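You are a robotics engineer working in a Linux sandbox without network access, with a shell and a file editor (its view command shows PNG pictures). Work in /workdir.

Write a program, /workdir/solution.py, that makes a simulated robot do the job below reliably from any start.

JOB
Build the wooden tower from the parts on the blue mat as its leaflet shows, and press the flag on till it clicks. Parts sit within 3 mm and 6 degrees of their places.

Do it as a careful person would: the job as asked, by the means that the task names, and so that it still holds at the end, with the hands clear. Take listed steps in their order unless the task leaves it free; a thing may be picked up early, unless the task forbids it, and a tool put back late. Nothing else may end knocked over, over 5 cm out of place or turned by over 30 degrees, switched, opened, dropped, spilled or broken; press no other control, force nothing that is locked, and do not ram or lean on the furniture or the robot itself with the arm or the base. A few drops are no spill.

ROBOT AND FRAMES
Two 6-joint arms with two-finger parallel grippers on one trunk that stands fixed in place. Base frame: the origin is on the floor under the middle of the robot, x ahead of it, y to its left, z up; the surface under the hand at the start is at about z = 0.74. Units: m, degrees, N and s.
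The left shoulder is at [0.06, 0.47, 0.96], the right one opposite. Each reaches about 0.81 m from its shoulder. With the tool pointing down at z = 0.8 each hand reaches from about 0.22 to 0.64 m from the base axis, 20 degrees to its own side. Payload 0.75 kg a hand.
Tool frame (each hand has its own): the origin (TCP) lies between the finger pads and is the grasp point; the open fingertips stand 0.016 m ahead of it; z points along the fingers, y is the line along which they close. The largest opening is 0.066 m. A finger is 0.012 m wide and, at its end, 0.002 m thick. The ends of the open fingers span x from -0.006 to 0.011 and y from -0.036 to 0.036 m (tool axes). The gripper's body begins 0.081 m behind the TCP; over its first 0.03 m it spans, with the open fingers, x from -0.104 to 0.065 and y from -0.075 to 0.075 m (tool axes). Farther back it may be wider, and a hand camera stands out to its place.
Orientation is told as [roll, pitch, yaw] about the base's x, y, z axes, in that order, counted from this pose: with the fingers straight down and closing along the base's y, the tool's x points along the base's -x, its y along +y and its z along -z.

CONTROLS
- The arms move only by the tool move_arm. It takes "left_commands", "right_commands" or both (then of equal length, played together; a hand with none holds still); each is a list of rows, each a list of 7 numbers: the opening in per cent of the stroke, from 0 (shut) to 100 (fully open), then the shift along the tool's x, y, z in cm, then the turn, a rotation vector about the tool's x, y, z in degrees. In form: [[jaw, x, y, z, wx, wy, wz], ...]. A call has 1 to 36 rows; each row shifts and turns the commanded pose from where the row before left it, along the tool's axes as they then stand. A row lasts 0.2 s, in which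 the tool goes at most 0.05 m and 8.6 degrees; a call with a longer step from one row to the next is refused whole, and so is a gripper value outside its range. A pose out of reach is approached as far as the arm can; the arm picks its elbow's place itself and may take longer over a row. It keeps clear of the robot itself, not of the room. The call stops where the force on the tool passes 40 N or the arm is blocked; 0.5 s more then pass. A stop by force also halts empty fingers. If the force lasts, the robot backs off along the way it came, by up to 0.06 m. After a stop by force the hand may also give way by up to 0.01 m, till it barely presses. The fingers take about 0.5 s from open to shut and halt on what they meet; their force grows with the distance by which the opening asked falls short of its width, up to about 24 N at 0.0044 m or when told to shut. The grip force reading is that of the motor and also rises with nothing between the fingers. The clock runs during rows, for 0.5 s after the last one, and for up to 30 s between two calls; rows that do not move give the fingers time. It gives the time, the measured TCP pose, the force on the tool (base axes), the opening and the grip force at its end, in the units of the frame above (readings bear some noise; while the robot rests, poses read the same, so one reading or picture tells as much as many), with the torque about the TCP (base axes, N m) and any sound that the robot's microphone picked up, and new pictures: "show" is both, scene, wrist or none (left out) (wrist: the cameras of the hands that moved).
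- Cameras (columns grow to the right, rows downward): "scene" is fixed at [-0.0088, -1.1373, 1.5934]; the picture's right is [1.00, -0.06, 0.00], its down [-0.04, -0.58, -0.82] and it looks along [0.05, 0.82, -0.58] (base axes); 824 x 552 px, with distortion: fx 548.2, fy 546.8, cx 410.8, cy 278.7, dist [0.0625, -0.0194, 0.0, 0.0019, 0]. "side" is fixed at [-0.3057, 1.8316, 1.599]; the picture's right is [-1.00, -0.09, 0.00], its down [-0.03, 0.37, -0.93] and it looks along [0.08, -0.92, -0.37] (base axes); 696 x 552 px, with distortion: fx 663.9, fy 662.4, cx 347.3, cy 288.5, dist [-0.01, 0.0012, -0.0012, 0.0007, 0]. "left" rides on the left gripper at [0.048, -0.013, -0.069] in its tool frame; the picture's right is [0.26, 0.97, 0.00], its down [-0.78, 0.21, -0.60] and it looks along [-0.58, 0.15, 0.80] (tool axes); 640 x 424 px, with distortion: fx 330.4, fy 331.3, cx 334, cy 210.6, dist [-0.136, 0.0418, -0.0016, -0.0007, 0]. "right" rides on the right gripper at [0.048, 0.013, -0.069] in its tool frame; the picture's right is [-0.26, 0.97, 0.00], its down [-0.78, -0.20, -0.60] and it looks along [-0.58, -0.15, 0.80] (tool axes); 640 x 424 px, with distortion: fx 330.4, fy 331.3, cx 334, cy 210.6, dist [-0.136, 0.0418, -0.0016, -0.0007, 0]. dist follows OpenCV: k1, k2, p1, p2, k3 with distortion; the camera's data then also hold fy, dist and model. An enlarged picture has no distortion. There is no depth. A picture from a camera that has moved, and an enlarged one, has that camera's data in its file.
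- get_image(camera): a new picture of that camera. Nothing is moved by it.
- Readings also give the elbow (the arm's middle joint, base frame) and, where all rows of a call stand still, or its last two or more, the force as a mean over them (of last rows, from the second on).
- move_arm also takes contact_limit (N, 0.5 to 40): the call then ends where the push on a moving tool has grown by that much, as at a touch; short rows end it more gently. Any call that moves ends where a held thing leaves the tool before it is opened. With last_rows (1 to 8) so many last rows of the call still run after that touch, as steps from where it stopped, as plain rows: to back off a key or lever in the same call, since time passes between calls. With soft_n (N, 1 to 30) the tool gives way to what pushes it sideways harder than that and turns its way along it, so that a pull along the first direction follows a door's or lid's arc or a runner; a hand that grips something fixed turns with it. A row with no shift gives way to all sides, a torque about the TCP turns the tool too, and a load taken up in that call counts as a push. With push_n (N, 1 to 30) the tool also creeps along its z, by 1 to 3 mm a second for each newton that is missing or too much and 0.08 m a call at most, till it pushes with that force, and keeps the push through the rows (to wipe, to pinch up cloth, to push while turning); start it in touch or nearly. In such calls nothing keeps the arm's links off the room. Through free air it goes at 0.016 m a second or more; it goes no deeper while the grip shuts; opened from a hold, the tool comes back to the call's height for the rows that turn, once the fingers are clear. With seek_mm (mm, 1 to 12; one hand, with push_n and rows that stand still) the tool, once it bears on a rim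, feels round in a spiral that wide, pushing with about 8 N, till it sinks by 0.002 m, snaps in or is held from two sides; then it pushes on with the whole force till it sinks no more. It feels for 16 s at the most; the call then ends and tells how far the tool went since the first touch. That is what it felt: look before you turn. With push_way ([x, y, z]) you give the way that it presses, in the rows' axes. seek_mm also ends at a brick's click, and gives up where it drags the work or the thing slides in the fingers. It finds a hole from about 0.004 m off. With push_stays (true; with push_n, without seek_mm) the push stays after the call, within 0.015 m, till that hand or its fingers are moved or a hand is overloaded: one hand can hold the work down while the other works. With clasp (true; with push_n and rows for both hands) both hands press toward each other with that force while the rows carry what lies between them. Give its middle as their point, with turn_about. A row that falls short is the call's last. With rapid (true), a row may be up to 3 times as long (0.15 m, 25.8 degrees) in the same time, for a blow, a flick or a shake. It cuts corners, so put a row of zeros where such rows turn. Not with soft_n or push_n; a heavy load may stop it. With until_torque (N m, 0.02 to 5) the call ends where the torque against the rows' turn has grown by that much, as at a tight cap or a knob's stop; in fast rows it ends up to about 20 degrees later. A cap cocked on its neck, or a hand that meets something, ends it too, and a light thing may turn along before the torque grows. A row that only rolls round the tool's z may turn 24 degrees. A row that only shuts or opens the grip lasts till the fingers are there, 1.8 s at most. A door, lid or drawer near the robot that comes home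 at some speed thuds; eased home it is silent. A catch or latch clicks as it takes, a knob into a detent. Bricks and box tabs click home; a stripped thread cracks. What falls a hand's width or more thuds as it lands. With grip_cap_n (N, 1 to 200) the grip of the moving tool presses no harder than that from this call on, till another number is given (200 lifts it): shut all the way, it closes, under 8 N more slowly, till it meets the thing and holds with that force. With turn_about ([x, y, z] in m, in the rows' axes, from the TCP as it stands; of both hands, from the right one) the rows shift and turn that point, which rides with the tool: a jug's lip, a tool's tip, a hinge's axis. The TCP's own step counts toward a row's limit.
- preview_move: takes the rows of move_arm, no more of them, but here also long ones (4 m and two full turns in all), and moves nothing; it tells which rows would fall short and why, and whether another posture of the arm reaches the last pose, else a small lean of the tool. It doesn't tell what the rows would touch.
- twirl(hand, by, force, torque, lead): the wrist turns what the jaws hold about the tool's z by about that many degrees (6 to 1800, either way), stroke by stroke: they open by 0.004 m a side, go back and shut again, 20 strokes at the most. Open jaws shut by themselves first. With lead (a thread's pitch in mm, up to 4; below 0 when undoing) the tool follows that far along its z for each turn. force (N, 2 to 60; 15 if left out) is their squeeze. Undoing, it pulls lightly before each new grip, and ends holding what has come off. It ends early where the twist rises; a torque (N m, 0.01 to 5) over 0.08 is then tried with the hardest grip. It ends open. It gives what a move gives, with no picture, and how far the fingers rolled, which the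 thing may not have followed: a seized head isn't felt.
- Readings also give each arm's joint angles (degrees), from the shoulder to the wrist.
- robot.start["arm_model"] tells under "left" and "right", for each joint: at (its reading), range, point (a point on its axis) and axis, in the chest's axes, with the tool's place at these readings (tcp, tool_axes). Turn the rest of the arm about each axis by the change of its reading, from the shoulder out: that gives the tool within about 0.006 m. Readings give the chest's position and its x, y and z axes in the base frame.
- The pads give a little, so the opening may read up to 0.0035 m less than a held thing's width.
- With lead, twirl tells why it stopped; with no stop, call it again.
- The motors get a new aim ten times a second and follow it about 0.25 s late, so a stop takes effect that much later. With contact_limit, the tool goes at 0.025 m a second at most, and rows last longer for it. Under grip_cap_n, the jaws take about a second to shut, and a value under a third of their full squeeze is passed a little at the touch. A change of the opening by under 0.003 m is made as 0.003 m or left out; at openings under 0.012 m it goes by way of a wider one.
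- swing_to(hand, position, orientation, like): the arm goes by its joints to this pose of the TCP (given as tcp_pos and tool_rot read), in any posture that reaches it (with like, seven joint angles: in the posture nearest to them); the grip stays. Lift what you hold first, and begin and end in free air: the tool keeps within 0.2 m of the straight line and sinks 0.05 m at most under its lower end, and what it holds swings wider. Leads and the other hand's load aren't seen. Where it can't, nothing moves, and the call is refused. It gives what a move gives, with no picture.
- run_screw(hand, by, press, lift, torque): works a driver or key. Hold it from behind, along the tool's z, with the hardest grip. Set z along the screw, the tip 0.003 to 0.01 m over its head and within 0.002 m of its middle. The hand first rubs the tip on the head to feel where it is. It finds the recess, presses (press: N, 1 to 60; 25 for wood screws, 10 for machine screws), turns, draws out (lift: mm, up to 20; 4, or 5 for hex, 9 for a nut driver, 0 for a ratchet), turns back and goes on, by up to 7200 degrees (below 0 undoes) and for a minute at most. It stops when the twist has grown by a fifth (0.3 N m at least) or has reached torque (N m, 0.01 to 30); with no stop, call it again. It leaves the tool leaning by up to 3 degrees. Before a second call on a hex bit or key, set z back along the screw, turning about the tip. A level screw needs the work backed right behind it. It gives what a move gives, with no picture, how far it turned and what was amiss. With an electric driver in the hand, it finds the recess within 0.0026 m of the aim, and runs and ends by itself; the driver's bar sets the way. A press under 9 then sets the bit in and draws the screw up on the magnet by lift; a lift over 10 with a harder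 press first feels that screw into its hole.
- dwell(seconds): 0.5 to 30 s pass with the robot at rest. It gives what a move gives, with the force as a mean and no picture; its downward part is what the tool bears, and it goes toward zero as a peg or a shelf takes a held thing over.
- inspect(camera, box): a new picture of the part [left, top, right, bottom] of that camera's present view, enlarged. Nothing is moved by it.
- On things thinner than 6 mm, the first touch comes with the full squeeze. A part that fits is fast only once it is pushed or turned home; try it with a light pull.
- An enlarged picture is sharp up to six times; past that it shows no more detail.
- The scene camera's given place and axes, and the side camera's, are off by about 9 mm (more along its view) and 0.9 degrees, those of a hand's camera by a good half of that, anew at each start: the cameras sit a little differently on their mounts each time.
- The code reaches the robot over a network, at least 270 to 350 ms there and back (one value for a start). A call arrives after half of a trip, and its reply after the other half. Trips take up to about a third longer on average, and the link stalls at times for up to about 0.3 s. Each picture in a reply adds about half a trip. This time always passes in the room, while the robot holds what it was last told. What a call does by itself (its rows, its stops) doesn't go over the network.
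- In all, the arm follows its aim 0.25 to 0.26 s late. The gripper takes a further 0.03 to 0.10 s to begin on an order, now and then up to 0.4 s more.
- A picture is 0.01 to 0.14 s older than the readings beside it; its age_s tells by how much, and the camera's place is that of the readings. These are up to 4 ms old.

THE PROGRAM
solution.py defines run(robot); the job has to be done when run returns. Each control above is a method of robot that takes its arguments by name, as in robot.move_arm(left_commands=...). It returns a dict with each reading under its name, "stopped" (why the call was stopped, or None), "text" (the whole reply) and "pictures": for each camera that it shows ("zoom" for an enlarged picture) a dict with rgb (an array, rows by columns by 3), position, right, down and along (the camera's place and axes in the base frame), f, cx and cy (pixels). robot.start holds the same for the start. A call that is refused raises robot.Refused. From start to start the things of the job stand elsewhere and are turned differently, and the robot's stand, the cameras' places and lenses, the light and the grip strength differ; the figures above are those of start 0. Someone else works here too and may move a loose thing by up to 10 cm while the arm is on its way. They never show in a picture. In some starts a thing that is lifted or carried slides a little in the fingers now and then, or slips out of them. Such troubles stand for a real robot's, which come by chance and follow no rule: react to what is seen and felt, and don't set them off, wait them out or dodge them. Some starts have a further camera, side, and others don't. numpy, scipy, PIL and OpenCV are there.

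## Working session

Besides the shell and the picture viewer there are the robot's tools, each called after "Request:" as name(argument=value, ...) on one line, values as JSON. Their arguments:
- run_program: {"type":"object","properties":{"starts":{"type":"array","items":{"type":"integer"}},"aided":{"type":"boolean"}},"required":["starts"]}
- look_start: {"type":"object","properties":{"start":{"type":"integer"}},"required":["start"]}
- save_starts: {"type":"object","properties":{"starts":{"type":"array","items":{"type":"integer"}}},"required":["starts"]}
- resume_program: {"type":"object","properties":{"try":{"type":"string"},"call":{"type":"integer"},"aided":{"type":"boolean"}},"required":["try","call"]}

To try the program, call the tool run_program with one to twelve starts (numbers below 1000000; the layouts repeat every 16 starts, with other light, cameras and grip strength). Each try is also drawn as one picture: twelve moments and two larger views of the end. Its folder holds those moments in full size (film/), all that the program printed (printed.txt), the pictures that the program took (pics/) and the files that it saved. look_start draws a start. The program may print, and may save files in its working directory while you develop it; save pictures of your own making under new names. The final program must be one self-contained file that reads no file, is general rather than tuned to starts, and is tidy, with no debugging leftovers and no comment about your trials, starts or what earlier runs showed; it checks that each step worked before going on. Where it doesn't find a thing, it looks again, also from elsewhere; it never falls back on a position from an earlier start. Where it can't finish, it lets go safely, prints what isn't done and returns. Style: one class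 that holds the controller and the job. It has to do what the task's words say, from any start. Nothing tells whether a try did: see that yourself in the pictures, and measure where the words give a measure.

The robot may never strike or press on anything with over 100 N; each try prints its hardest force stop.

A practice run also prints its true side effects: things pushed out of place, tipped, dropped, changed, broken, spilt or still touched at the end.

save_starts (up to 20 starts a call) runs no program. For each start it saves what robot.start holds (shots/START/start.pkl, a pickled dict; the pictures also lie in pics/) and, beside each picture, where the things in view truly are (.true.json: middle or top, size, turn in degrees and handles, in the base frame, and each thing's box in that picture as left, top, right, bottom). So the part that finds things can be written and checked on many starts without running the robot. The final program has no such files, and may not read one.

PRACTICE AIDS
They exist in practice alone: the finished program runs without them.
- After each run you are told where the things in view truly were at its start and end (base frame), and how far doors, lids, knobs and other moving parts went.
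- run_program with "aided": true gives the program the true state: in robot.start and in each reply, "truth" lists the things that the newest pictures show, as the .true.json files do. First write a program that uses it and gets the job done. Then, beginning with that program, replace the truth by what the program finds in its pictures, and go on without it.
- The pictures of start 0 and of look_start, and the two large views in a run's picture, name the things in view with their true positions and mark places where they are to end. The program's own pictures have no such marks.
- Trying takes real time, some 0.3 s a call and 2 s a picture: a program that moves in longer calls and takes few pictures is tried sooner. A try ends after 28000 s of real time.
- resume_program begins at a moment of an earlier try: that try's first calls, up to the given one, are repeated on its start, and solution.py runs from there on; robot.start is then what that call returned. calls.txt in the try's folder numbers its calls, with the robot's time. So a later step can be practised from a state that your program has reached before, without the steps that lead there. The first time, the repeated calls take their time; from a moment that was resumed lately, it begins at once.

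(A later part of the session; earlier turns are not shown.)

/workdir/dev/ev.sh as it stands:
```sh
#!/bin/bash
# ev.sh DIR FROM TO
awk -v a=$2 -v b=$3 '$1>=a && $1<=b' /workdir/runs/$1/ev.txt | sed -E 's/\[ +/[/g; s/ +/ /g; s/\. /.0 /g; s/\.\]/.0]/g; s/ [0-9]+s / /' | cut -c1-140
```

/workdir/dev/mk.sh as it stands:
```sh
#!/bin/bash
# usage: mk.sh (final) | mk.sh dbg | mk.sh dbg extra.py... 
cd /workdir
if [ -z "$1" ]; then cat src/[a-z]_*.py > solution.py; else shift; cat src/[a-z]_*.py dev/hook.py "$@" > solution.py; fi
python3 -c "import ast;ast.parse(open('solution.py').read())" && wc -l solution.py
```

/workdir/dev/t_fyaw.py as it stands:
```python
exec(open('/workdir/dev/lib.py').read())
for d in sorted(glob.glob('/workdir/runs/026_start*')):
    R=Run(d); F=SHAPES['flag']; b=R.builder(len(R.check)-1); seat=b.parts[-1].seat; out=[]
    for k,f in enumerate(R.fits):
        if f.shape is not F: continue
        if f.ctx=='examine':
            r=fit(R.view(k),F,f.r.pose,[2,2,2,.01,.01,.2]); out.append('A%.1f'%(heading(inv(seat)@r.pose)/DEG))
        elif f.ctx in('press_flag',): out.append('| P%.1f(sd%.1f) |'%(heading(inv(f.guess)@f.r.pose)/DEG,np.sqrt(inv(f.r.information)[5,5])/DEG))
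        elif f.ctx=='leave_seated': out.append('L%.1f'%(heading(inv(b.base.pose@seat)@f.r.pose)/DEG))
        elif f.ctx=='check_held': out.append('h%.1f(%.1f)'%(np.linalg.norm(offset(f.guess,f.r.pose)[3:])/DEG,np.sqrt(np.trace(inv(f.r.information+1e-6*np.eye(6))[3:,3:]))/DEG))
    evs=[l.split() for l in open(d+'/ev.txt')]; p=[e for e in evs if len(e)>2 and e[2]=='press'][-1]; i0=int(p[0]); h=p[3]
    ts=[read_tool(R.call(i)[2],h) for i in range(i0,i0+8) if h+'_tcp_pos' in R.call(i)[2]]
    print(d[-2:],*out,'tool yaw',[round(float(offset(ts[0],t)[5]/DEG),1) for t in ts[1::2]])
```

Request:
run_program(starts=[88,89,90,91,92,93,94,95,96,97], aided=true)

```text
start 88: the program ran to its end; ended at 1847 s after 720 calls; force stops 0; side effects: none; picture: runs/028_start88/film.png
truly, at the start (base frame, m): tower base middle [0.516, -0.092, 0.747], turned -94.0 degrees; large tower leg middle [0.615, 0.031, 0.773], turned -98.0 degrees; large tower leg middle [0.583, 0.12, 0.773], turned 5.0 degrees; large tower leg middle [0.49, 0.042, 0.773], turned -71.0 degrees; large tower leg middle [0.517, 0.136, 0.773], turned 177.0 degrees; tower arch middle [0.428, 0.087, 0.762], turned 109.0 degrees; tower arch middle [0.571, 0.199, 0.762], turned -130.0 degrees; tower arch middle [0.286, 0.052, 0.762], turned 32.0 degrees; tower arch middle [0.403, -0.009, 0.762], turned -83.0 degrees; large tower deck middle [0.543, -0.354, 0.746], turned 8.0 degrees; small tower leg middle [0.346, 0.21, 0.766], turned -16.0 degrees; small tower leg middle [0.359, -0.001, 0.766], turned -33.0 degrees; small tower leg middle [0.29, 0.142, 0.766], turned 56.0 degrees; small tower leg middle [0.292, -0.038, 0.766], turned -84.0 degrees; small tower deck middle [0.532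, -0.234, 0.746], turned -62.0 degrees; wide tower shaft middle [0.329, -0.368, 0.765], turned -149.0 degrees
truly, at the end (base frame, m): tower base middle [0.419, 0.018, 0.747], turned -90.0 degrees; large tower leg middle [0.463, -0.026, 0.781], turned -90.0 degrees; large tower leg middle [0.463, 0.062, 0.781], turned 0.0 degrees; large tower leg middle [0.375, 0.062, 0.781], turned 90.0 degrees; large tower leg middle [0.375, -0.026, 0.781], turned -180.0 degrees; tower arch middle [0.359, 0.018, 0.769], turned -90.0 degrees; tower arch middle [0.479, 0.018, 0.769], turned 91.0 degrees; tower arch middle [0.419, 0.078, 0.769], turned 180.0 degrees; tower arch middle [0.419, -0.042, 0.769], turned 180.0 degrees; large tower deck middle [0.419, 0.018, 0.814], turned 90.0 degrees; small tower leg middle [0.395, -0.006, 0.841], turned 180.0 degrees; small tower leg middle [0.444, -0.006, 0.841], turned -90.0 degrees; small tower leg middle [0.443, 0.042, 0.841], turned 0.0 degrees; small tower leg middle [0.395, 0.042, 0.841], turned 90.0 degrees; small tower deck middle [0.419, 0.018, 0.867], turned -90.0 degrees; wide tower shaft middle [0.419, 0.018, 0.893], turned 90.0 degrees
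The tower is built and the flag has clicked home.
real 2334 s, 721 calls

start 89: the program ran to its end; ended at 2046 s after 818 calls; force stops 0; side effects: none; picture: runs/028_start89/film.png
truly, at the start (base frame, m): tower base middle [0.536, 0.007, 0.747], turned 4.0 degrees; large tower leg middle [0.626, 0.128, 0.773], turned -87.0 degrees; large tower leg middle [0.563, 0.233, 0.773], turned -1.0 degrees; large tower leg middle [0.541, 0.155, 0.773], turned -96.0 degrees; large tower leg middle [0.462, 0.183, 0.773], turned -165.0 degrees; tower arch middle [0.378, 0.176, 0.762], turned 148.0 degrees; tower arch middle [0.561, 0.303, 0.762], turned 146.0 degrees; tower arch middle [0.389, 0.014, 0.762], turned 86.0 degrees; tower arch middle [0.465, 0.263, 0.762], turned -29.0 degrees; large tower deck middle [0.545, -0.162, 0.746], turned 78.0 degrees; small tower leg middle [0.297, 0.155, 0.766], turned -9.0 degrees; small tower leg middle [0.411, -0.046, 0.766], turned 16.0 degrees; small tower leg middle [0.341, -0.049, 0.766], turned 54.0 degrees; small tower leg middle [0.326, -0.271, 0.766], turned 175.0 degrees; small tower deck middle [0.39, -0.175, 0.746], turned -69.0 degrees; wide tower shaft middle [0.294, 0.065, 0.765], turned 138.0 degrees
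truly, at the end (base frame, m): tower base middle [0.365, 0.024, 0.747], turned 1.0 degrees; large tower leg middle [0.41, -0.019, 0.781], turned -89.0 degrees; large tower leg middle [0.409, 0.069, 0.781], turned 1.0 degrees; large tower leg middle [0.322, -0.02, 0.781], turned -179.0 degrees; large tower leg middle [0.321, 0.068, 0.781], turned 91.0 degrees; tower arch middle [0.364, 0.084, 0.769], turned 1.0 degrees; tower arch middle [0.367, -0.036, 0.769], turned -179.0 degrees; tower arch middle [0.425, 0.026, 0.769], turned 92.0 degrees; tower arch middle [0.305, 0.023, 0.769], turned -89.0 degrees; large tower deck middle [0.366, 0.025, 0.814], turned -179.0 degrees; small tower leg middle [0.342, 0.0, 0.841], turned -179.0 degrees; small tower leg middle [0.391, 0.002, 0.841], turned -89.0 degrees; small tower leg middle [0.39, 0.05, 0.841], turned 1.0 degrees; small tower leg middle [0.342, 0.049, 0.841], turned 91.0 degrees; small tower deck middle [0.366, 0.025, 0.867], turned 91.0 degrees; wide tower shaft middle [0.366, 0.025, 0.893], turned -89.0 degrees
Setback: the large leg has slipped out
Setback: the large deck is not where it was
Setback: the dome's hole does not show
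The tower is built and the flag has clicked home.
real 2496 s, 819 calls

start 90: the program ran to its end; ended at 1825 s after 747 calls; force stops 0; side effects: none; picture: runs/028_start90/film.png
truly, at the start (base frame, m): tower base middle [0.55, -0.055, 0.747], turned -90.0 degrees; large tower leg middle [0.603, 0.096, 0.773], turned -95.0 degrees; large tower leg middle [0.632, 0.164, 0.773], turned 27.0 degrees; large tower leg middle [0.496, 0.091, 0.773], turned -91.0 degrees; large tower leg middle [0.543, 0.207, 0.773], turned 147.0 degrees; tower arch middle [0.341, 0.016, 0.762], turned -11.0 degrees; tower arch middle [0.306, 0.148, 0.762], turned -90.0 degrees; tower arch middle [0.383, 0.071, 0.762], turned -10.0 degrees; tower arch middle [0.392, 0.181, 0.762], turned -30.0 degrees; large tower deck middle [0.619, -0.248, 0.746], turned 104.0 degrees; small tower leg middle [0.332, -0.161, 0.766], turned -100.0 degrees; small tower leg middle [0.322, 0.09, 0.766], turned 172.0 degrees; small tower leg middle [0.407, -0.055, 0.766], turned -103.0 degrees; small tower leg middle [0.407, 0.014, 0.766], turned 32.0 degrees; small tower deck middle [0.474, -0.199, 0.746], turned -79.0 degrees; wide tower shaft middle [0.421, -0.118, 0.765], turned 151.0 degrees
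truly, at the end (base frame, m): tower base middle [0.363, -0.024, 0.747], turned -90.0 degrees; large tower leg middle [0.408, -0.067, 0.781], turned -90.0 degrees; large tower leg middle [0.407, 0.021, 0.781], turned 0.0 degrees; large tower leg middle [0.319, -0.068, 0.781], turned -179.0 degrees; large tower leg middle [0.319, 0.02, 0.781], turned 90.0 degrees; tower arch middle [0.363, -0.084, 0.769], turned -180.0 degrees; tower arch middle [0.303, -0.024, 0.769], turned -90.0 degrees; tower arch middle [0.423, -0.024, 0.769], turned -90.0 degrees; tower arch middle [0.363, 0.036, 0.769], turned -180.0 degrees; large tower deck middle [0.364, -0.023, 0.814], turned -180.0 degrees; small tower leg middle [0.34, -0.047, 0.841], turned -180.0 degrees; small tower leg middle [0.388, 0.001, 0.841], turned 0.0 degrees; small tower leg middle [0.388, -0.047, 0.841], turned -90.0 degrees; small tower leg middle [0.34, 0.001, 0.841], turned 90.0 degrees; small tower deck middle [0.363, -0.024, 0.867], turned 0.0 degrees; wide tower shaft middle [0.363, -0.023, 0.893], turned 1.0 degrees
The tower is built and the flag has clicked home.
real 2217 s, 748 calls

start 91: the program ran to its end; ended at 1859 s after 730 calls; force stops 0; side effects: none; picture: runs/028_start91/film.png
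truly, at the start (base frame, m): tower base middle [0.546, -0.053, 0.747], turned 93.0 degrees; large tower leg middle [0.636, 0.077, 0.773], turned -82.0 degrees; large tower leg middle [0.624, 0.166, 0.773], turned 0.0 degrees; large tower leg middle [0.491, 0.07, 0.773], turned -97.0 degrees; large tower leg middle [0.561, 0.166, 0.773], turned 175.0 degrees; tower arch middle [0.367, 0.243, 0.762], turned -168.0 degrees; tower arch middle [0.623, 0.261, 0.762], turned -78.0 degrees; tower arch middle [0.339, 0.117, 0.762], turned 23.0 degrees; tower arch middle [0.345, 0.178, 0.762], turned 99.0 degrees; large tower deck middle [0.605, -0.24, 0.746], turned -89.0 degrees; small tower leg middle [0.482, 0.196, 0.766], turned -23.0 degrees; small tower leg middle [0.4, -0.044, 0.766], turned 29.0 degrees; small tower leg middle [0.416, 0.184, 0.766], turned 163.0 degrees; small tower leg middle [0.411, -0.159, 0.766], turned -64.0 degrees; small tower deck middle [0.333, -0.312, 0.746], turned -84.0 degrees; wide tower shaft middle [0.454, -0.253, 0.765], turned -23.0 degrees
truly, at the end (base frame, m): tower base middle [0.357, 0.012, 0.747], turned 88.0 degrees; large tower leg middle [0.4, -0.033, 0.781], turned -92.0 degrees; large tower leg middle [0.402, 0.055, 0.781], turned -1.0 degrees; large tower leg middle [0.312, -0.031, 0.781], turned 178.0 degrees; large tower leg middle [0.314, 0.057, 0.781], turned 89.0 degrees; tower arch middle [0.297, 0.014, 0.769], turned 89.0 degrees; tower arch middle [0.417, 0.01, 0.769], turned -91.0 degrees; tower arch middle [0.355, -0.048, 0.769], turned 179.0 degrees; tower arch middle [0.358, 0.072, 0.769], turned -2.0 degrees; large tower deck middle [0.358, 0.012, 0.814], turned -2.0 degrees; small tower leg middle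 [0.381, -0.012, 0.841], turned -91.0 degrees; small tower leg middle [0.383, 0.036, 0.841], turned -1.0 degrees; small tower leg middle [0.333, -0.011, 0.841], turned 179.0 degrees; small tower leg middle [0.334, 0.037, 0.841], turned 88.0 degrees; small tower deck middle [0.358, 0.012, 0.867], turned 89.0 degrees; wide tower shaft middle [0.358, 0.012, 0.893], turned -91.0 degrees
The tower is built and the flag has clicked home.
real 2328 s, 731 calls

start 92: the program ran to its end; ended at 1882 s after 729 calls; force stops 0; side effects: none; picture: runs/028_start92/film.png
truly, at the start (base frame, m): tower base middle [0.585, 0.086, 0.747], turned -90.0 degrees; large tower leg middle [0.612, 0.201, 0.773], turned -84.0 degrees; large tower leg middle [0.637, 0.268, 0.773], turned 5.0 degrees; large tower leg middle [0.485, 0.22, 0.773], turned -109.0 degrees; large tower leg middle [0.568, 0.331, 0.773], turned -178.0 degrees; tower arch middle [0.584, 0.408, 0.762], turned 28.0 degrees; tower arch middle [0.655, 0.434, 0.762], turned 103.0 degrees; tower arch middle [0.404, 0.229, 0.762], turned -31.0 degrees; tower arch middle [0.331, 0.372, 0.762], turned 64.0 degrees; large tower deck middle [0.557, -0.112, 0.746], turned -122.0 degrees; small tower leg middle [0.348, 0.482, 0.766], turned 44.0 degrees; small tower leg middle [0.424, 0.319, 0.766], turned 62.0 degrees; small tower leg middle [0.328, 0.216, 0.766], turned 65.0 degrees; small tower leg middle [0.443, 0.142, 0.766], turned -17.0 degrees; small tower deck middle [0.412, 0.068, 0.746], turned 68.0 degrees; wide tower shaft middle [0.491, -0.217, 0.765], turned 92.0 degrees
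truly, at the end (base frame, m): tower base middle [0.362, 0.059, 0.747], turned -90.0 degrees; large tower leg middle [0.407, 0.015, 0.781], turned -90.0 degrees; large tower leg middle [0.406, 0.104, 0.781], turned 0.0 degrees; large tower leg middle [0.318, 0.103, 0.781], turned 90.0 degrees; large tower leg middle [0.319, 0.015, 0.781], turned -180.0 degrees; tower arch middle [0.302, 0.059, 0.769], turned -90.0 degrees; tower arch middle [0.363, -0.001, 0.769], turned -180.0 degrees; tower arch middle [0.362, 0.119, 0.769], turned -180.0 degrees; tower arch middle [0.422, 0.059, 0.769], turned 90.0 degrees; large tower deck middle [0.362, 0.059, 0.814], turned -90.0 degrees; small tower leg middle [0.338, 0.083, 0.841], turned 91.0 degrees; small tower leg middle [0.386, 0.035, 0.841], turned -90.0 degrees; small tower leg middle [0.338, 0.035, 0.841], turned -180.0 degrees; small tower leg middle [0.386, 0.083, 0.841], turned 0.0 degrees; small tower deck middle [0.362, 0.059, 0.867], turned 0.0 degrees; wide tower shaft middle [0.362, 0.059, 0.893], turned 90.0 degrees
Setback: the large leg is not where it was
The tower is built and the flag has clicked home.
real 2351 s, 730 calls

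start 93: the program ran to its end; ended at 2240 s after 870 calls; force stops 0; side effects: none; picture: runs/028_start93/film.png
truly, at the start (base frame, m): tower base middle [0.564, -0.006, 0.747], turned -84.0 degrees; large tower leg middle [0.622, 0.144, 0.773], turned -91.0 degrees; large tower leg middle [0.583, 0.249, 0.773], turned -5.0 degrees; large tower leg middle [0.461, 0.147, 0.773], turned -92.0 degrees; large tower leg middle [0.477, 0.234, 0.773], turned 152.0 degrees; tower arch middle [0.386, 0.035, 0.762], turned -94.0 degrees; tower arch middle [0.295, 0.202, 0.762], turned 170.0 degrees; tower arch middle [0.559, -0.119, 0.762], turned 11.0 degrees; tower arch middle [0.313, 0.321, 0.762], turned 166.0 degrees; large tower deck middle [0.589, -0.231, 0.746], turned 8.0 degrees; small tower leg middle [0.302, 0.039, 0.766], turned -131.0 degrees; small tower leg middle [0.347, -0.016, 0.766], turned -167.0 degrees; small tower leg middle [0.374, 0.133, 0.766], turned 156.0 degrees; small tower leg middle [0.28, -0.047, 0.766], turned -124.0 degrees; small tower deck middle [0.455, -0.199, 0.746], turned -110.0 degrees; wide tower shaft middle [0.35, -0.109, 0.765], turned -174.0 degrees
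truly, at the end (base frame, m): tower base middle [0.353, 0.018, 0.747], turned -90.0 degrees; large tower leg middle [0.397, -0.026, 0.781], turned -90.0 degrees; large tower leg middle [0.397, 0.062, 0.781], turned 0.0 degrees; large tower leg middle [0.309, 0.062, 0.781], turned 90.0 degrees; large tower leg middle [0.309, -0.026, 0.781], turned 180.0 degrees; tower arch middle [0.353, 0.078, 0.769], turned 0.0 degrees; tower arch middle [0.293, 0.018, 0.769], turned -90.0 degrees; tower arch middle [0.353, -0.042, 0.769], turned 0.0 degrees; tower arch middle [0.413, 0.017, 0.769], turned -91.0 degrees; large tower deck middle [0.353, 0.017, 0.814], turned 90.0 degrees; small tower leg middle [0.378, 0.042, 0.841], turned 0.0 degrees; small tower leg middle [0.329, -0.007, 0.841], turned -180.0 degrees; small tower leg middle [0.329, 0.042, 0.841], turned 90.0 degrees; small tower leg middle [0.378, -0.007, 0.841], turned -90.0 degrees; small tower deck middle [0.353, 0.017, 0.867], turned 0.0 degrees; wide tower shaft middle [0.353, 0.017, 0.893], turned 180.0 degrees
Setback: the sightings of the base do not agree
Setback: the sightings of the base do not agree
Setback: the sightings of the base do not agree
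Setback: the sightings of the base do not agree
Setback: the middle shaft is not where it was
The tower is built and the flag has clicked home.
real 2695 s, 871 calls

start 94: the program ran to its end; ended at 2268 s after 896 calls; force stops 0; side effects: none; picture: runs/028_start94/film.png
truly, at the start (base frame, m): tower base middle [0.587, -0.015, 0.747], turned -87.0 degrees; large tower leg middle [0.662, 0.142, 0.773], turned -85.0 degrees; large tower leg middle [0.612, 0.235, 0.773], turned -4.0 degrees; large tower leg middle [0.507, 0.114, 0.773], turned -84.0 degrees; large tower leg middle [0.518, 0.187, 0.773], turned 165.0 degrees; tower arch middle [0.289, 0.184, 0.762], turned -97.0 degrees; tower arch middle [0.441, 0.241, 0.762], turned -83.0 degrees; tower arch middle [0.455, 0.132, 0.762], turned -74.0 degrees; tower arch middle [0.443, -0.099, 0.762], turned -105.0 degrees; large tower deck middle [0.619, -0.196, 0.746], turned 173.0 degrees; small tower leg middle [0.354, 0.253, 0.766], turned 138.0 degrees; small tower leg middle [0.357, 0.183, 0.766], turned -24.0 degrees; small tower leg middle [0.381, 0.052, 0.766], turned 84.0 degrees; small tower leg middle [0.453, 0.016, 0.766], turned 171.0 degrees; small tower deck middle [0.504, -0.234, 0.746], turned 163.0 degrees; wide tower shaft middle [0.338, -0.13, 0.765], turned -122.0 degrees
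truly, at the end (base frame, m): tower base middle [0.359, 0.003, 0.747], turned -90.0 degrees; large tower leg middle [0.315, 0.048, 0.781], turned 90.0 degrees; large tower leg middle [0.403, 0.047, 0.781], turned 0.0 degrees; large tower leg middle [0.315, -0.041, 0.781], turned -180.0 degrees; large tower leg middle [0.403, -0.041, 0.781], turned -90.0 degrees; tower arch middle [0.299, 0.004, 0.769], turned -90.0 degrees; tower arch middle [0.36, 0.063, 0.769], turned 0.0 degrees; tower arch middle [0.419, 0.003, 0.769], turned -90.0 degrees; tower arch middle [0.359, -0.056, 0.769], turned 0.0 degrees; large tower deck middle [0.36, 0.003, 0.814], turned -180.0 degrees; small tower leg middle [0.336, 0.027, 0.841], turned 90.0 degrees; small tower leg middle [0.335, -0.021, 0.841], turned -180.0 degrees; small tower leg middle [0.384, -0.021, 0.841], turned -90.0 degrees; small tower leg middle [0.384, 0.028, 0.841], turned 0.0 degrees; small tower deck middle [0.36, 0.004, 0.867], turned -180.0 degrees; wide tower shaft middle [0.36, 0.004, 0.893], turned -180.0 degrees
Setback: the large leg is not where it was
Setback: the large leg has slipped out
Setback: the large leg cannot be seated as it is held
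Setback: the wide shaft has slipped out
Setback: the wide shaft is not where it was
The tower is built and the flag has clicked home.
real 2943 s, 897 calls

start 95: the program ran to its end; ended at 1865 s after 707 calls; force stops 0; side effects: none; picture: runs/028_start95/film.png
truly, at the start (base frame, m): tower base middle [0.549, -0.047, 0.747], turned -86.0 degrees; large tower leg middle [0.596, 0.077, 0.773], turned -86.0 degrees; large tower leg middle [0.656, 0.079, 0.773], turned -2.0 degrees; large tower leg middle [0.477, 0.108, 0.773], turned -82.0 degrees; large tower leg middle [0.613, 0.164, 0.773], turned 177.0 degrees; tower arch middle [0.309, -0.06, 0.762], turned -107.0 degrees; tower arch middle [0.663, -0.101, 0.762], turned 103.0 degrees; tower arch middle [0.389, 0.191, 0.762], turned -53.0 degrees; tower arch middle [0.544, 0.135, 0.762], turned 96.0 degrees; large tower deck middle [0.614, -0.238, 0.746], turned 75.0 degrees; small tower leg middle [0.484, 0.223, 0.766], turned -77.0 degrees; small tower leg middle [0.313, 0.126, 0.766], turned -10.0 degrees; small tower leg middle [0.428, -0.118, 0.766], turned 45.0 degrees; small tower leg middle [0.376, -0.069, 0.766], turned 74.0 degrees; small tower deck middle [0.439, -0.219, 0.746], turned -88.0 degrees; wide tower shaft middle [0.4, 0.061, 0.765], turned -75.0 degrees
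truly, at the end (base frame, m): tower base middle [0.358, -0.005, 0.747], turned -91.0 degrees; large tower leg middle [0.401, -0.05, 0.781], turned -91.0 degrees; large tower leg middle [0.403, 0.038, 0.781], turned -1.0 degrees; large tower leg middle [0.313, -0.048, 0.781], turned 179.0 degrees; large tower leg middle [0.315, 0.04, 0.781], turned 89.0 degrees; tower arch middle [0.356, -0.065, 0.769], turned -1.0 degrees; tower arch middle [0.417, -0.007, 0.769], turned -92.0 degrees; tower arch middle [0.359, 0.055, 0.769], turned 179.0 degrees; tower arch middle [0.298, -0.004, 0.769], turned -91.0 degrees; large tower deck middle [0.359, -0.006, 0.814], turned 89.0 degrees; small tower leg middle [0.382, -0.03, 0.841], turned -91.0 degrees; small tower leg middle [0.334, -0.029, 0.841], turned 179.0 degrees; small tower leg middle [0.383, 0.018, 0.841], turned -1.0 degrees; small tower leg middle [0.335, 0.019, 0.841], turned 89.0 degrees; small tower deck middle [0.358, -0.006, 0.867], turned 179.0 degrees; wide tower shaft middle [0.358, -0.005, 0.893], turned 179.0 degrees
The tower is built and the flag has clicked home.
real 2253 s, 708 calls

start 96: the program ran to its end; ended at 2104 s after 834 calls; force stops 0; side effects: none; picture: runs/028_start96/film.png
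truly, at the start (base frame, m): tower base middle [0.533, -0.097, 0.747], turned -84.0 degrees; large tower leg middle [0.558, 0.03, 0.773], turned -66.0 degrees; large tower leg middle [0.601, 0.135, 0.773], turned -17.0 degrees; large tower leg middle [0.487, 0.033, 0.773], turned -90.0 degrees; large tower leg middle [0.518, 0.142, 0.773], turned 158.0 degrees; tower arch middle [0.374, -0.262, 0.762], turned 128.0 degrees; tower arch middle [0.307, 0.128, 0.762], turned -170.0 degrees; tower arch middle [0.458, 0.114, 0.762], turned -74.0 degrees; tower arch middle [0.282, 0.233, 0.762], turned 124.0 degrees; large tower deck middle [0.568, -0.262, 0.746], turned -88.0 degrees; small tower leg middle [0.3, 0.076, 0.766], turned -161.0 degrees; small tower leg middle [0.339, -0.179, 0.766], turned -114.0 degrees; small tower leg middle [0.4, 0.149, 0.766], turned 164.0 degrees; small tower leg middle [0.375, -0.037, 0.766], turned -93.0 degrees; small tower deck middle [0.36, -0.345, 0.746], turned 147.0 degrees; wide tower shaft middle [0.531, -0.361, 0.765], turned 96.0 degrees
truly, at the end (base frame, m): tower base middle [0.362, -0.003, 0.747], turned -92.0 degrees; large tower leg middle [0.316, -0.045, 0.781], turned 178.0 degrees; large tower leg middle [0.404, -0.048, 0.781], turned -92.0 degrees; large tower leg middle [0.407, 0.04, 0.781], turned -2.0 degrees; large tower leg middle [0.319, 0.043, 0.781], turned 88.0 degrees; tower arch middle [0.36, -0.063, 0.769], turned -3.0 degrees; tower arch middle [0.364, 0.057, 0.769], turned -2.0 degrees; tower arch middle [0.422, -0.005, 0.769], turned -92.0 degrees; tower arch middle [0.302, -0.001, 0.769], turned 89.0 degrees; large tower deck middle [0.362, -0.002, 0.814], turned -92.0 degrees; small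 tower leg middle [0.337, -0.025, 0.841], turned 179.0 degrees; small tower leg middle [0.339, 0.023, 0.841], turned 89.0 degrees; small tower leg middle [0.387, 0.021, 0.841], turned -2.0 degrees; small tower leg middle [0.385, -0.027, 0.841], turned -92.0 degrees; small tower deck middle [0.362, -0.002, 0.867], turned -92.0 degrees; wide tower shaft middle [0.362, -0.002, 0.893], turned 88.0 degrees
Setback: the large leg is not where it was
The tower is built and the flag has clicked home.
real 2662 s, 835 calls

start 97: the program ran to its end; ended at 1770 s after 712 calls; force stops 0; side effects: none; picture: runs/028_start97/film.png
truly, at the start (base frame, m): tower base middle [0.559, -0.019, 0.747], turned -164.0 degrees; large tower leg middle [0.63, 0.134, 0.773], turned -94.0 degrees; large tower leg middle [0.564, 0.212, 0.773], turned 23.0 degrees; large tower leg middle [0.516, 0.128, 0.773], turned -88.0 degrees; large tower leg middle [0.497, 0.249, 0.773], turned -177.0 degrees; tower arch middle [0.653, 0.314, 0.762], turned 77.0 degrees; tower arch middle [0.588, 0.288, 0.762], turned -149.0 degrees; tower arch middle [0.429, -0.029, 0.762], turned -94.0 degrees; tower arch middle [0.412, 0.247, 0.762], turned 5.0 degrees; large tower deck middle [0.586, -0.209, 0.746], turned -173.0 degrees; small tower leg middle [0.333, 0.216, 0.766], turned 100.0 degrees; small tower leg middle [0.301, 0.172, 0.766], turned -174.0 degrees; small tower leg middle [0.36, -0.174, 0.766], turned -55.0 degrees; small tower leg middle [0.348, 0.108, 0.766], turned 115.0 degrees; small tower deck middle [0.461, -0.248, 0.746], turned 101.0 degrees; wide tower shaft middle [0.278, -0.221, 0.765], turned -100.0 degrees
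truly, at the end (base frame, m): tower base middle [0.361, -0.004, 0.747], turned 179.0 degrees; large tower leg middle [0.405, -0.049, 0.781], turned -91.0 degrees; large tower leg middle [0.406, 0.039, 0.781], turned -1.0 degrees; large tower leg middle [0.318, 0.041, 0.781], turned 89.0 degrees; large tower leg middle [0.317, -0.047, 0.781], turned 179.0 degrees; tower arch middle [0.421, -0.006, 0.769], turned 89.0 degrees; tower arch middle [0.301, -0.003, 0.769], turned -91.0 degrees; tower arch middle [0.361, -0.064, 0.769], turned 179.0 degrees; tower arch middle [0.363, 0.056, 0.769], turned 179.0 degrees; large tower deck middle [0.362, -0.004, 0.814], turned -91.0 degrees; small tower leg middle [0.337, -0.028, 0.841], turned 179.0 degrees; small tower leg middle [0.386, 0.02, 0.841], turned -1.0 degrees; small tower leg middle [0.386, -0.028, 0.841], turned -91.0 degrees; small tower leg middle [0.338, 0.021, 0.841], turned 89.0 degrees; small tower deck middle [0.361, -0.004, 0.867], turned -1.0 degrees; wide tower shaft middle [0.362, -0.004, 0.893], turned 179.0 degrees
The tower is built and the flag has clicked home.
real 2185 s, 713 calls
```

```bash
cd /workdir; dev/mk.sh; for d in runs/028_start*; do echo "${d: -2} $(grep LEAN $d/ev.txt | tail -1 | sed -E 's/\[ +/[/g; s/ +/ /g' | cut -d' ' -f12- | sed 's/.*smd/smd/')"; done; sed -i 's/026_start/%s_start/; s/_start\*.)):/_start*"%sys.argv[1])):/; s#glob.glob(./workdir#glob.glob("/workdir#' dev/t_fyaw.py; sed -i "s/; p=\[e for e in evs if len(e)>2 and e\[2\]=='press'\]\[-1\]/; p=[e for e in evs if len(e)>2 and e[2]=='press'][0]/" dev/t_fyaw.py; python3 dev/t_fyaw.py 028 | sed 's/tool yaw.*//'; dev/ev.sh 028_start93 0 170 | head -40
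```

```text
1849 solution.py
88 smd [0.2 -0.4] wis [-0.1 -0.2] mis [-0.1 -0. ] nas [-0.2 -0. ] cac [-0.3 -0.5] flf [-0.4 -0.1]
89 smd [0.5 0.3] wis [0.5 0.5] mis [0.4 0.7] nas [0.5 0.5] cac [0.9 0.4] flf [0.6 0.1]
90 smd [0.6 0.3] wis [0.8 0.3] mis [0.9 0.4] nas [0.9 0.6] cac [0.9 1. ] flf [1.1 1.1]
91 smd [0.5 0.1] wis [1. 0.3] mis [1.2 0.5] nas [1.1 0.3] cac [1.2 0. ] flf [1.3 -0.2]
92 smd [-0.5 0. ] wis [-0.2 -0.3] mis [0. -0.4] nas [0.3 -0.2] cac [0. -0.1] flf [-0.3 -0. ]
93 smd [0.3 -0.6] wis [-0. -0.3] mis [0.1 -0.4] nas [-0.1 -0.5] cac [-0.2 -0.6] flf [-0.5 -0.6]
94 smd [0.5 0.4] wis [0.4 0.6] mis [0.2 0.6] nas [-0.2 0.4] cac [0.1 0.4] flf [0. 0.5]
95 smd [0.7 -0.3] wis [0.6 -0.3] mis [0.3 -0.1] nas [0.2 0.1] cac [0.8 -0.1] flf [0.7 -0. ]
96 smd [0.6 0. ] wis [1. 0.] mis [1.1 0.3] nas [1. 0.1] cac [0.9 -0.1] flf [0.7 -0.4]
97 smd [0.3 -0.1] wis [0.7 -0. ] mis [0.4 -0.2] nas [0.4 -0.3] cac [0.6 -0.1] flf [1. 0.2]
88 h0.3(14.8) h0.3(9.4) L-0.3 A4.3 A5.7 | P5.5(sd0.3) | | P0.3(sd0.3) | A-1.0 A1.4 
89 h1.5(0.3) h0.1(0.3) L-0.0 A0.3 A1.8 | P0.1(sd0.3) | | P-0.3(sd0.3) | A-0.2 A1.6 
90 h1.0(3.9) h1.2(2.6) L-0.6 A-1.4 A-1.6 | P0.7(sd0.3) | | P1.3(sd0.3) | A-0.8 A-1.0 
91 h1.2(0.9) h1.0(1.0) h1.0(0.6) h0.2(0.4) L0.3 A-1.1 A-0.2 | P0.4(sd0.3) | | P-0.6(sd0.3) | A-1.4 A-0.8 
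92 h0.8(0.5) h0.2(0.5) L0.6 A-1.6 A-1.4 | P0.4(sd0.3) | | P0.6(sd0.3) | A-1.8 A-0.7 
93 h0.5(4.6) h1.1(2.8) L-0.1 A2.0 A1.8 | P2.6(sd0.3) | | P-1.1(sd0.3) | A-0.1 A-1.4 
94 h0.8(4.0) h0.6(11.6) h0.4(8.5) L-0.1 A5.3 A4.1 | P2.1(sd0.3) | | P2.1(sd0.3) | A3.6 A1.9 
95 h1.4(0.5) h0.1(0.3) L0.4 A-0.3 A0.2 | P1.0(sd0.3) | | P1.5(sd0.3) | A0.3 A1.0 
96 h1.3(0.7) h2.0(0.4) h0.1(0.3) L0.0 A-0.4 A-0.6 | P0.3(sd0.3) | | P0.8(sd0.3) | A-0.4 A2.1 
97 h0.3(0.5) h0.0(0.3) L0.7 A1.5 A0.4 | P0.5(sd0.3) | | P0.3(sd0.3) | A1.5 A0.1 
0 CHECKPOINT 0 built 0 missing 
0 anchor left
1 -> 
1 anchor right
2 -> 
2 calibrate
32 RAISE RuntimeError('the sightings of the base do not agree')
32 CHECKPOINT 1 built 0 missing 
32 anchor left
33 -> 
33 anchor right
34 -> 
34 calibrate
64 RAISE RuntimeError('the sightings of the base do not agree')
64 CHECKPOINT 2 built 0 missing 
64 anchor left
65 -> 
65 anchor right
66 -> 
66 calibrate
96 RAISE RuntimeError('the sightings of the base do not agree')
96 CHECKPOINT 3 built 0 missing 
96 anchor left
97 -> 
97 anchor right
98 -> 
98 calibrate
128 RAISE RuntimeError('the sightings of the base do not agree')
128 CHECKPOINT 4 built 0 missing 
128 anchor left
129 -> 
129 anchor right
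130 -> 
130 calibrate
```

```bash
cd /workdir; ls; ls keep dev src
```

```text
dev
keep
pics
runs
shots
solution.py
src
start0
dev:
a8.py
a9.py
armdata.pkl
bundle.py
clear.py
cover.py
ev.sh
f0.py
f1.py
f2.py
fin.py
fin2.py
fin3.py
fin4.py
fr.py
g0.py
gr0.py
gr1.py
gr2.py
hook.py
init.pkl
k0.py
k1.py
k2.py
kin.py
lib.py
m0.py
m1.py
m2.py
mk.sh
mock.py
mont.py
moved.py
obs.pkl
par.json
plot.py
press.py
prof.py
refine.py
refit.py
replay.py
resume.py
show.py
smoke.py
stats.py
sub.py
t1.py
t10.py
t11.py
t12.py
t13.py
t14.py
t15.py
t16.py
t17.py
t18.py
t19.py
t2.py
t20.py
t21.py
t22.py
t23.py
t24.py
t25.py
t3.py
t4.py
t5.py
t6.py
t7.py
t8.py
t9.py
t_fyaw.py
t_hole.py
t_lean.py
t_lean2.py
t_lean3.py
timing.py
world.py
x_common.py
x_drag.py
x_drag2.py
x_stiff.py
x_survey.py
x_under.py

keep:
solution_v5.py
src_v1
src_v2
src_v3
src_v4
src_v4b
src_v5
src_v6
v1.py

src:
a_base.py
b_shapes.py
c_vision.py
d_plan.py
e_ctrl.py
f_look.py
g_find.py
h_plan.py
i_job.py
```

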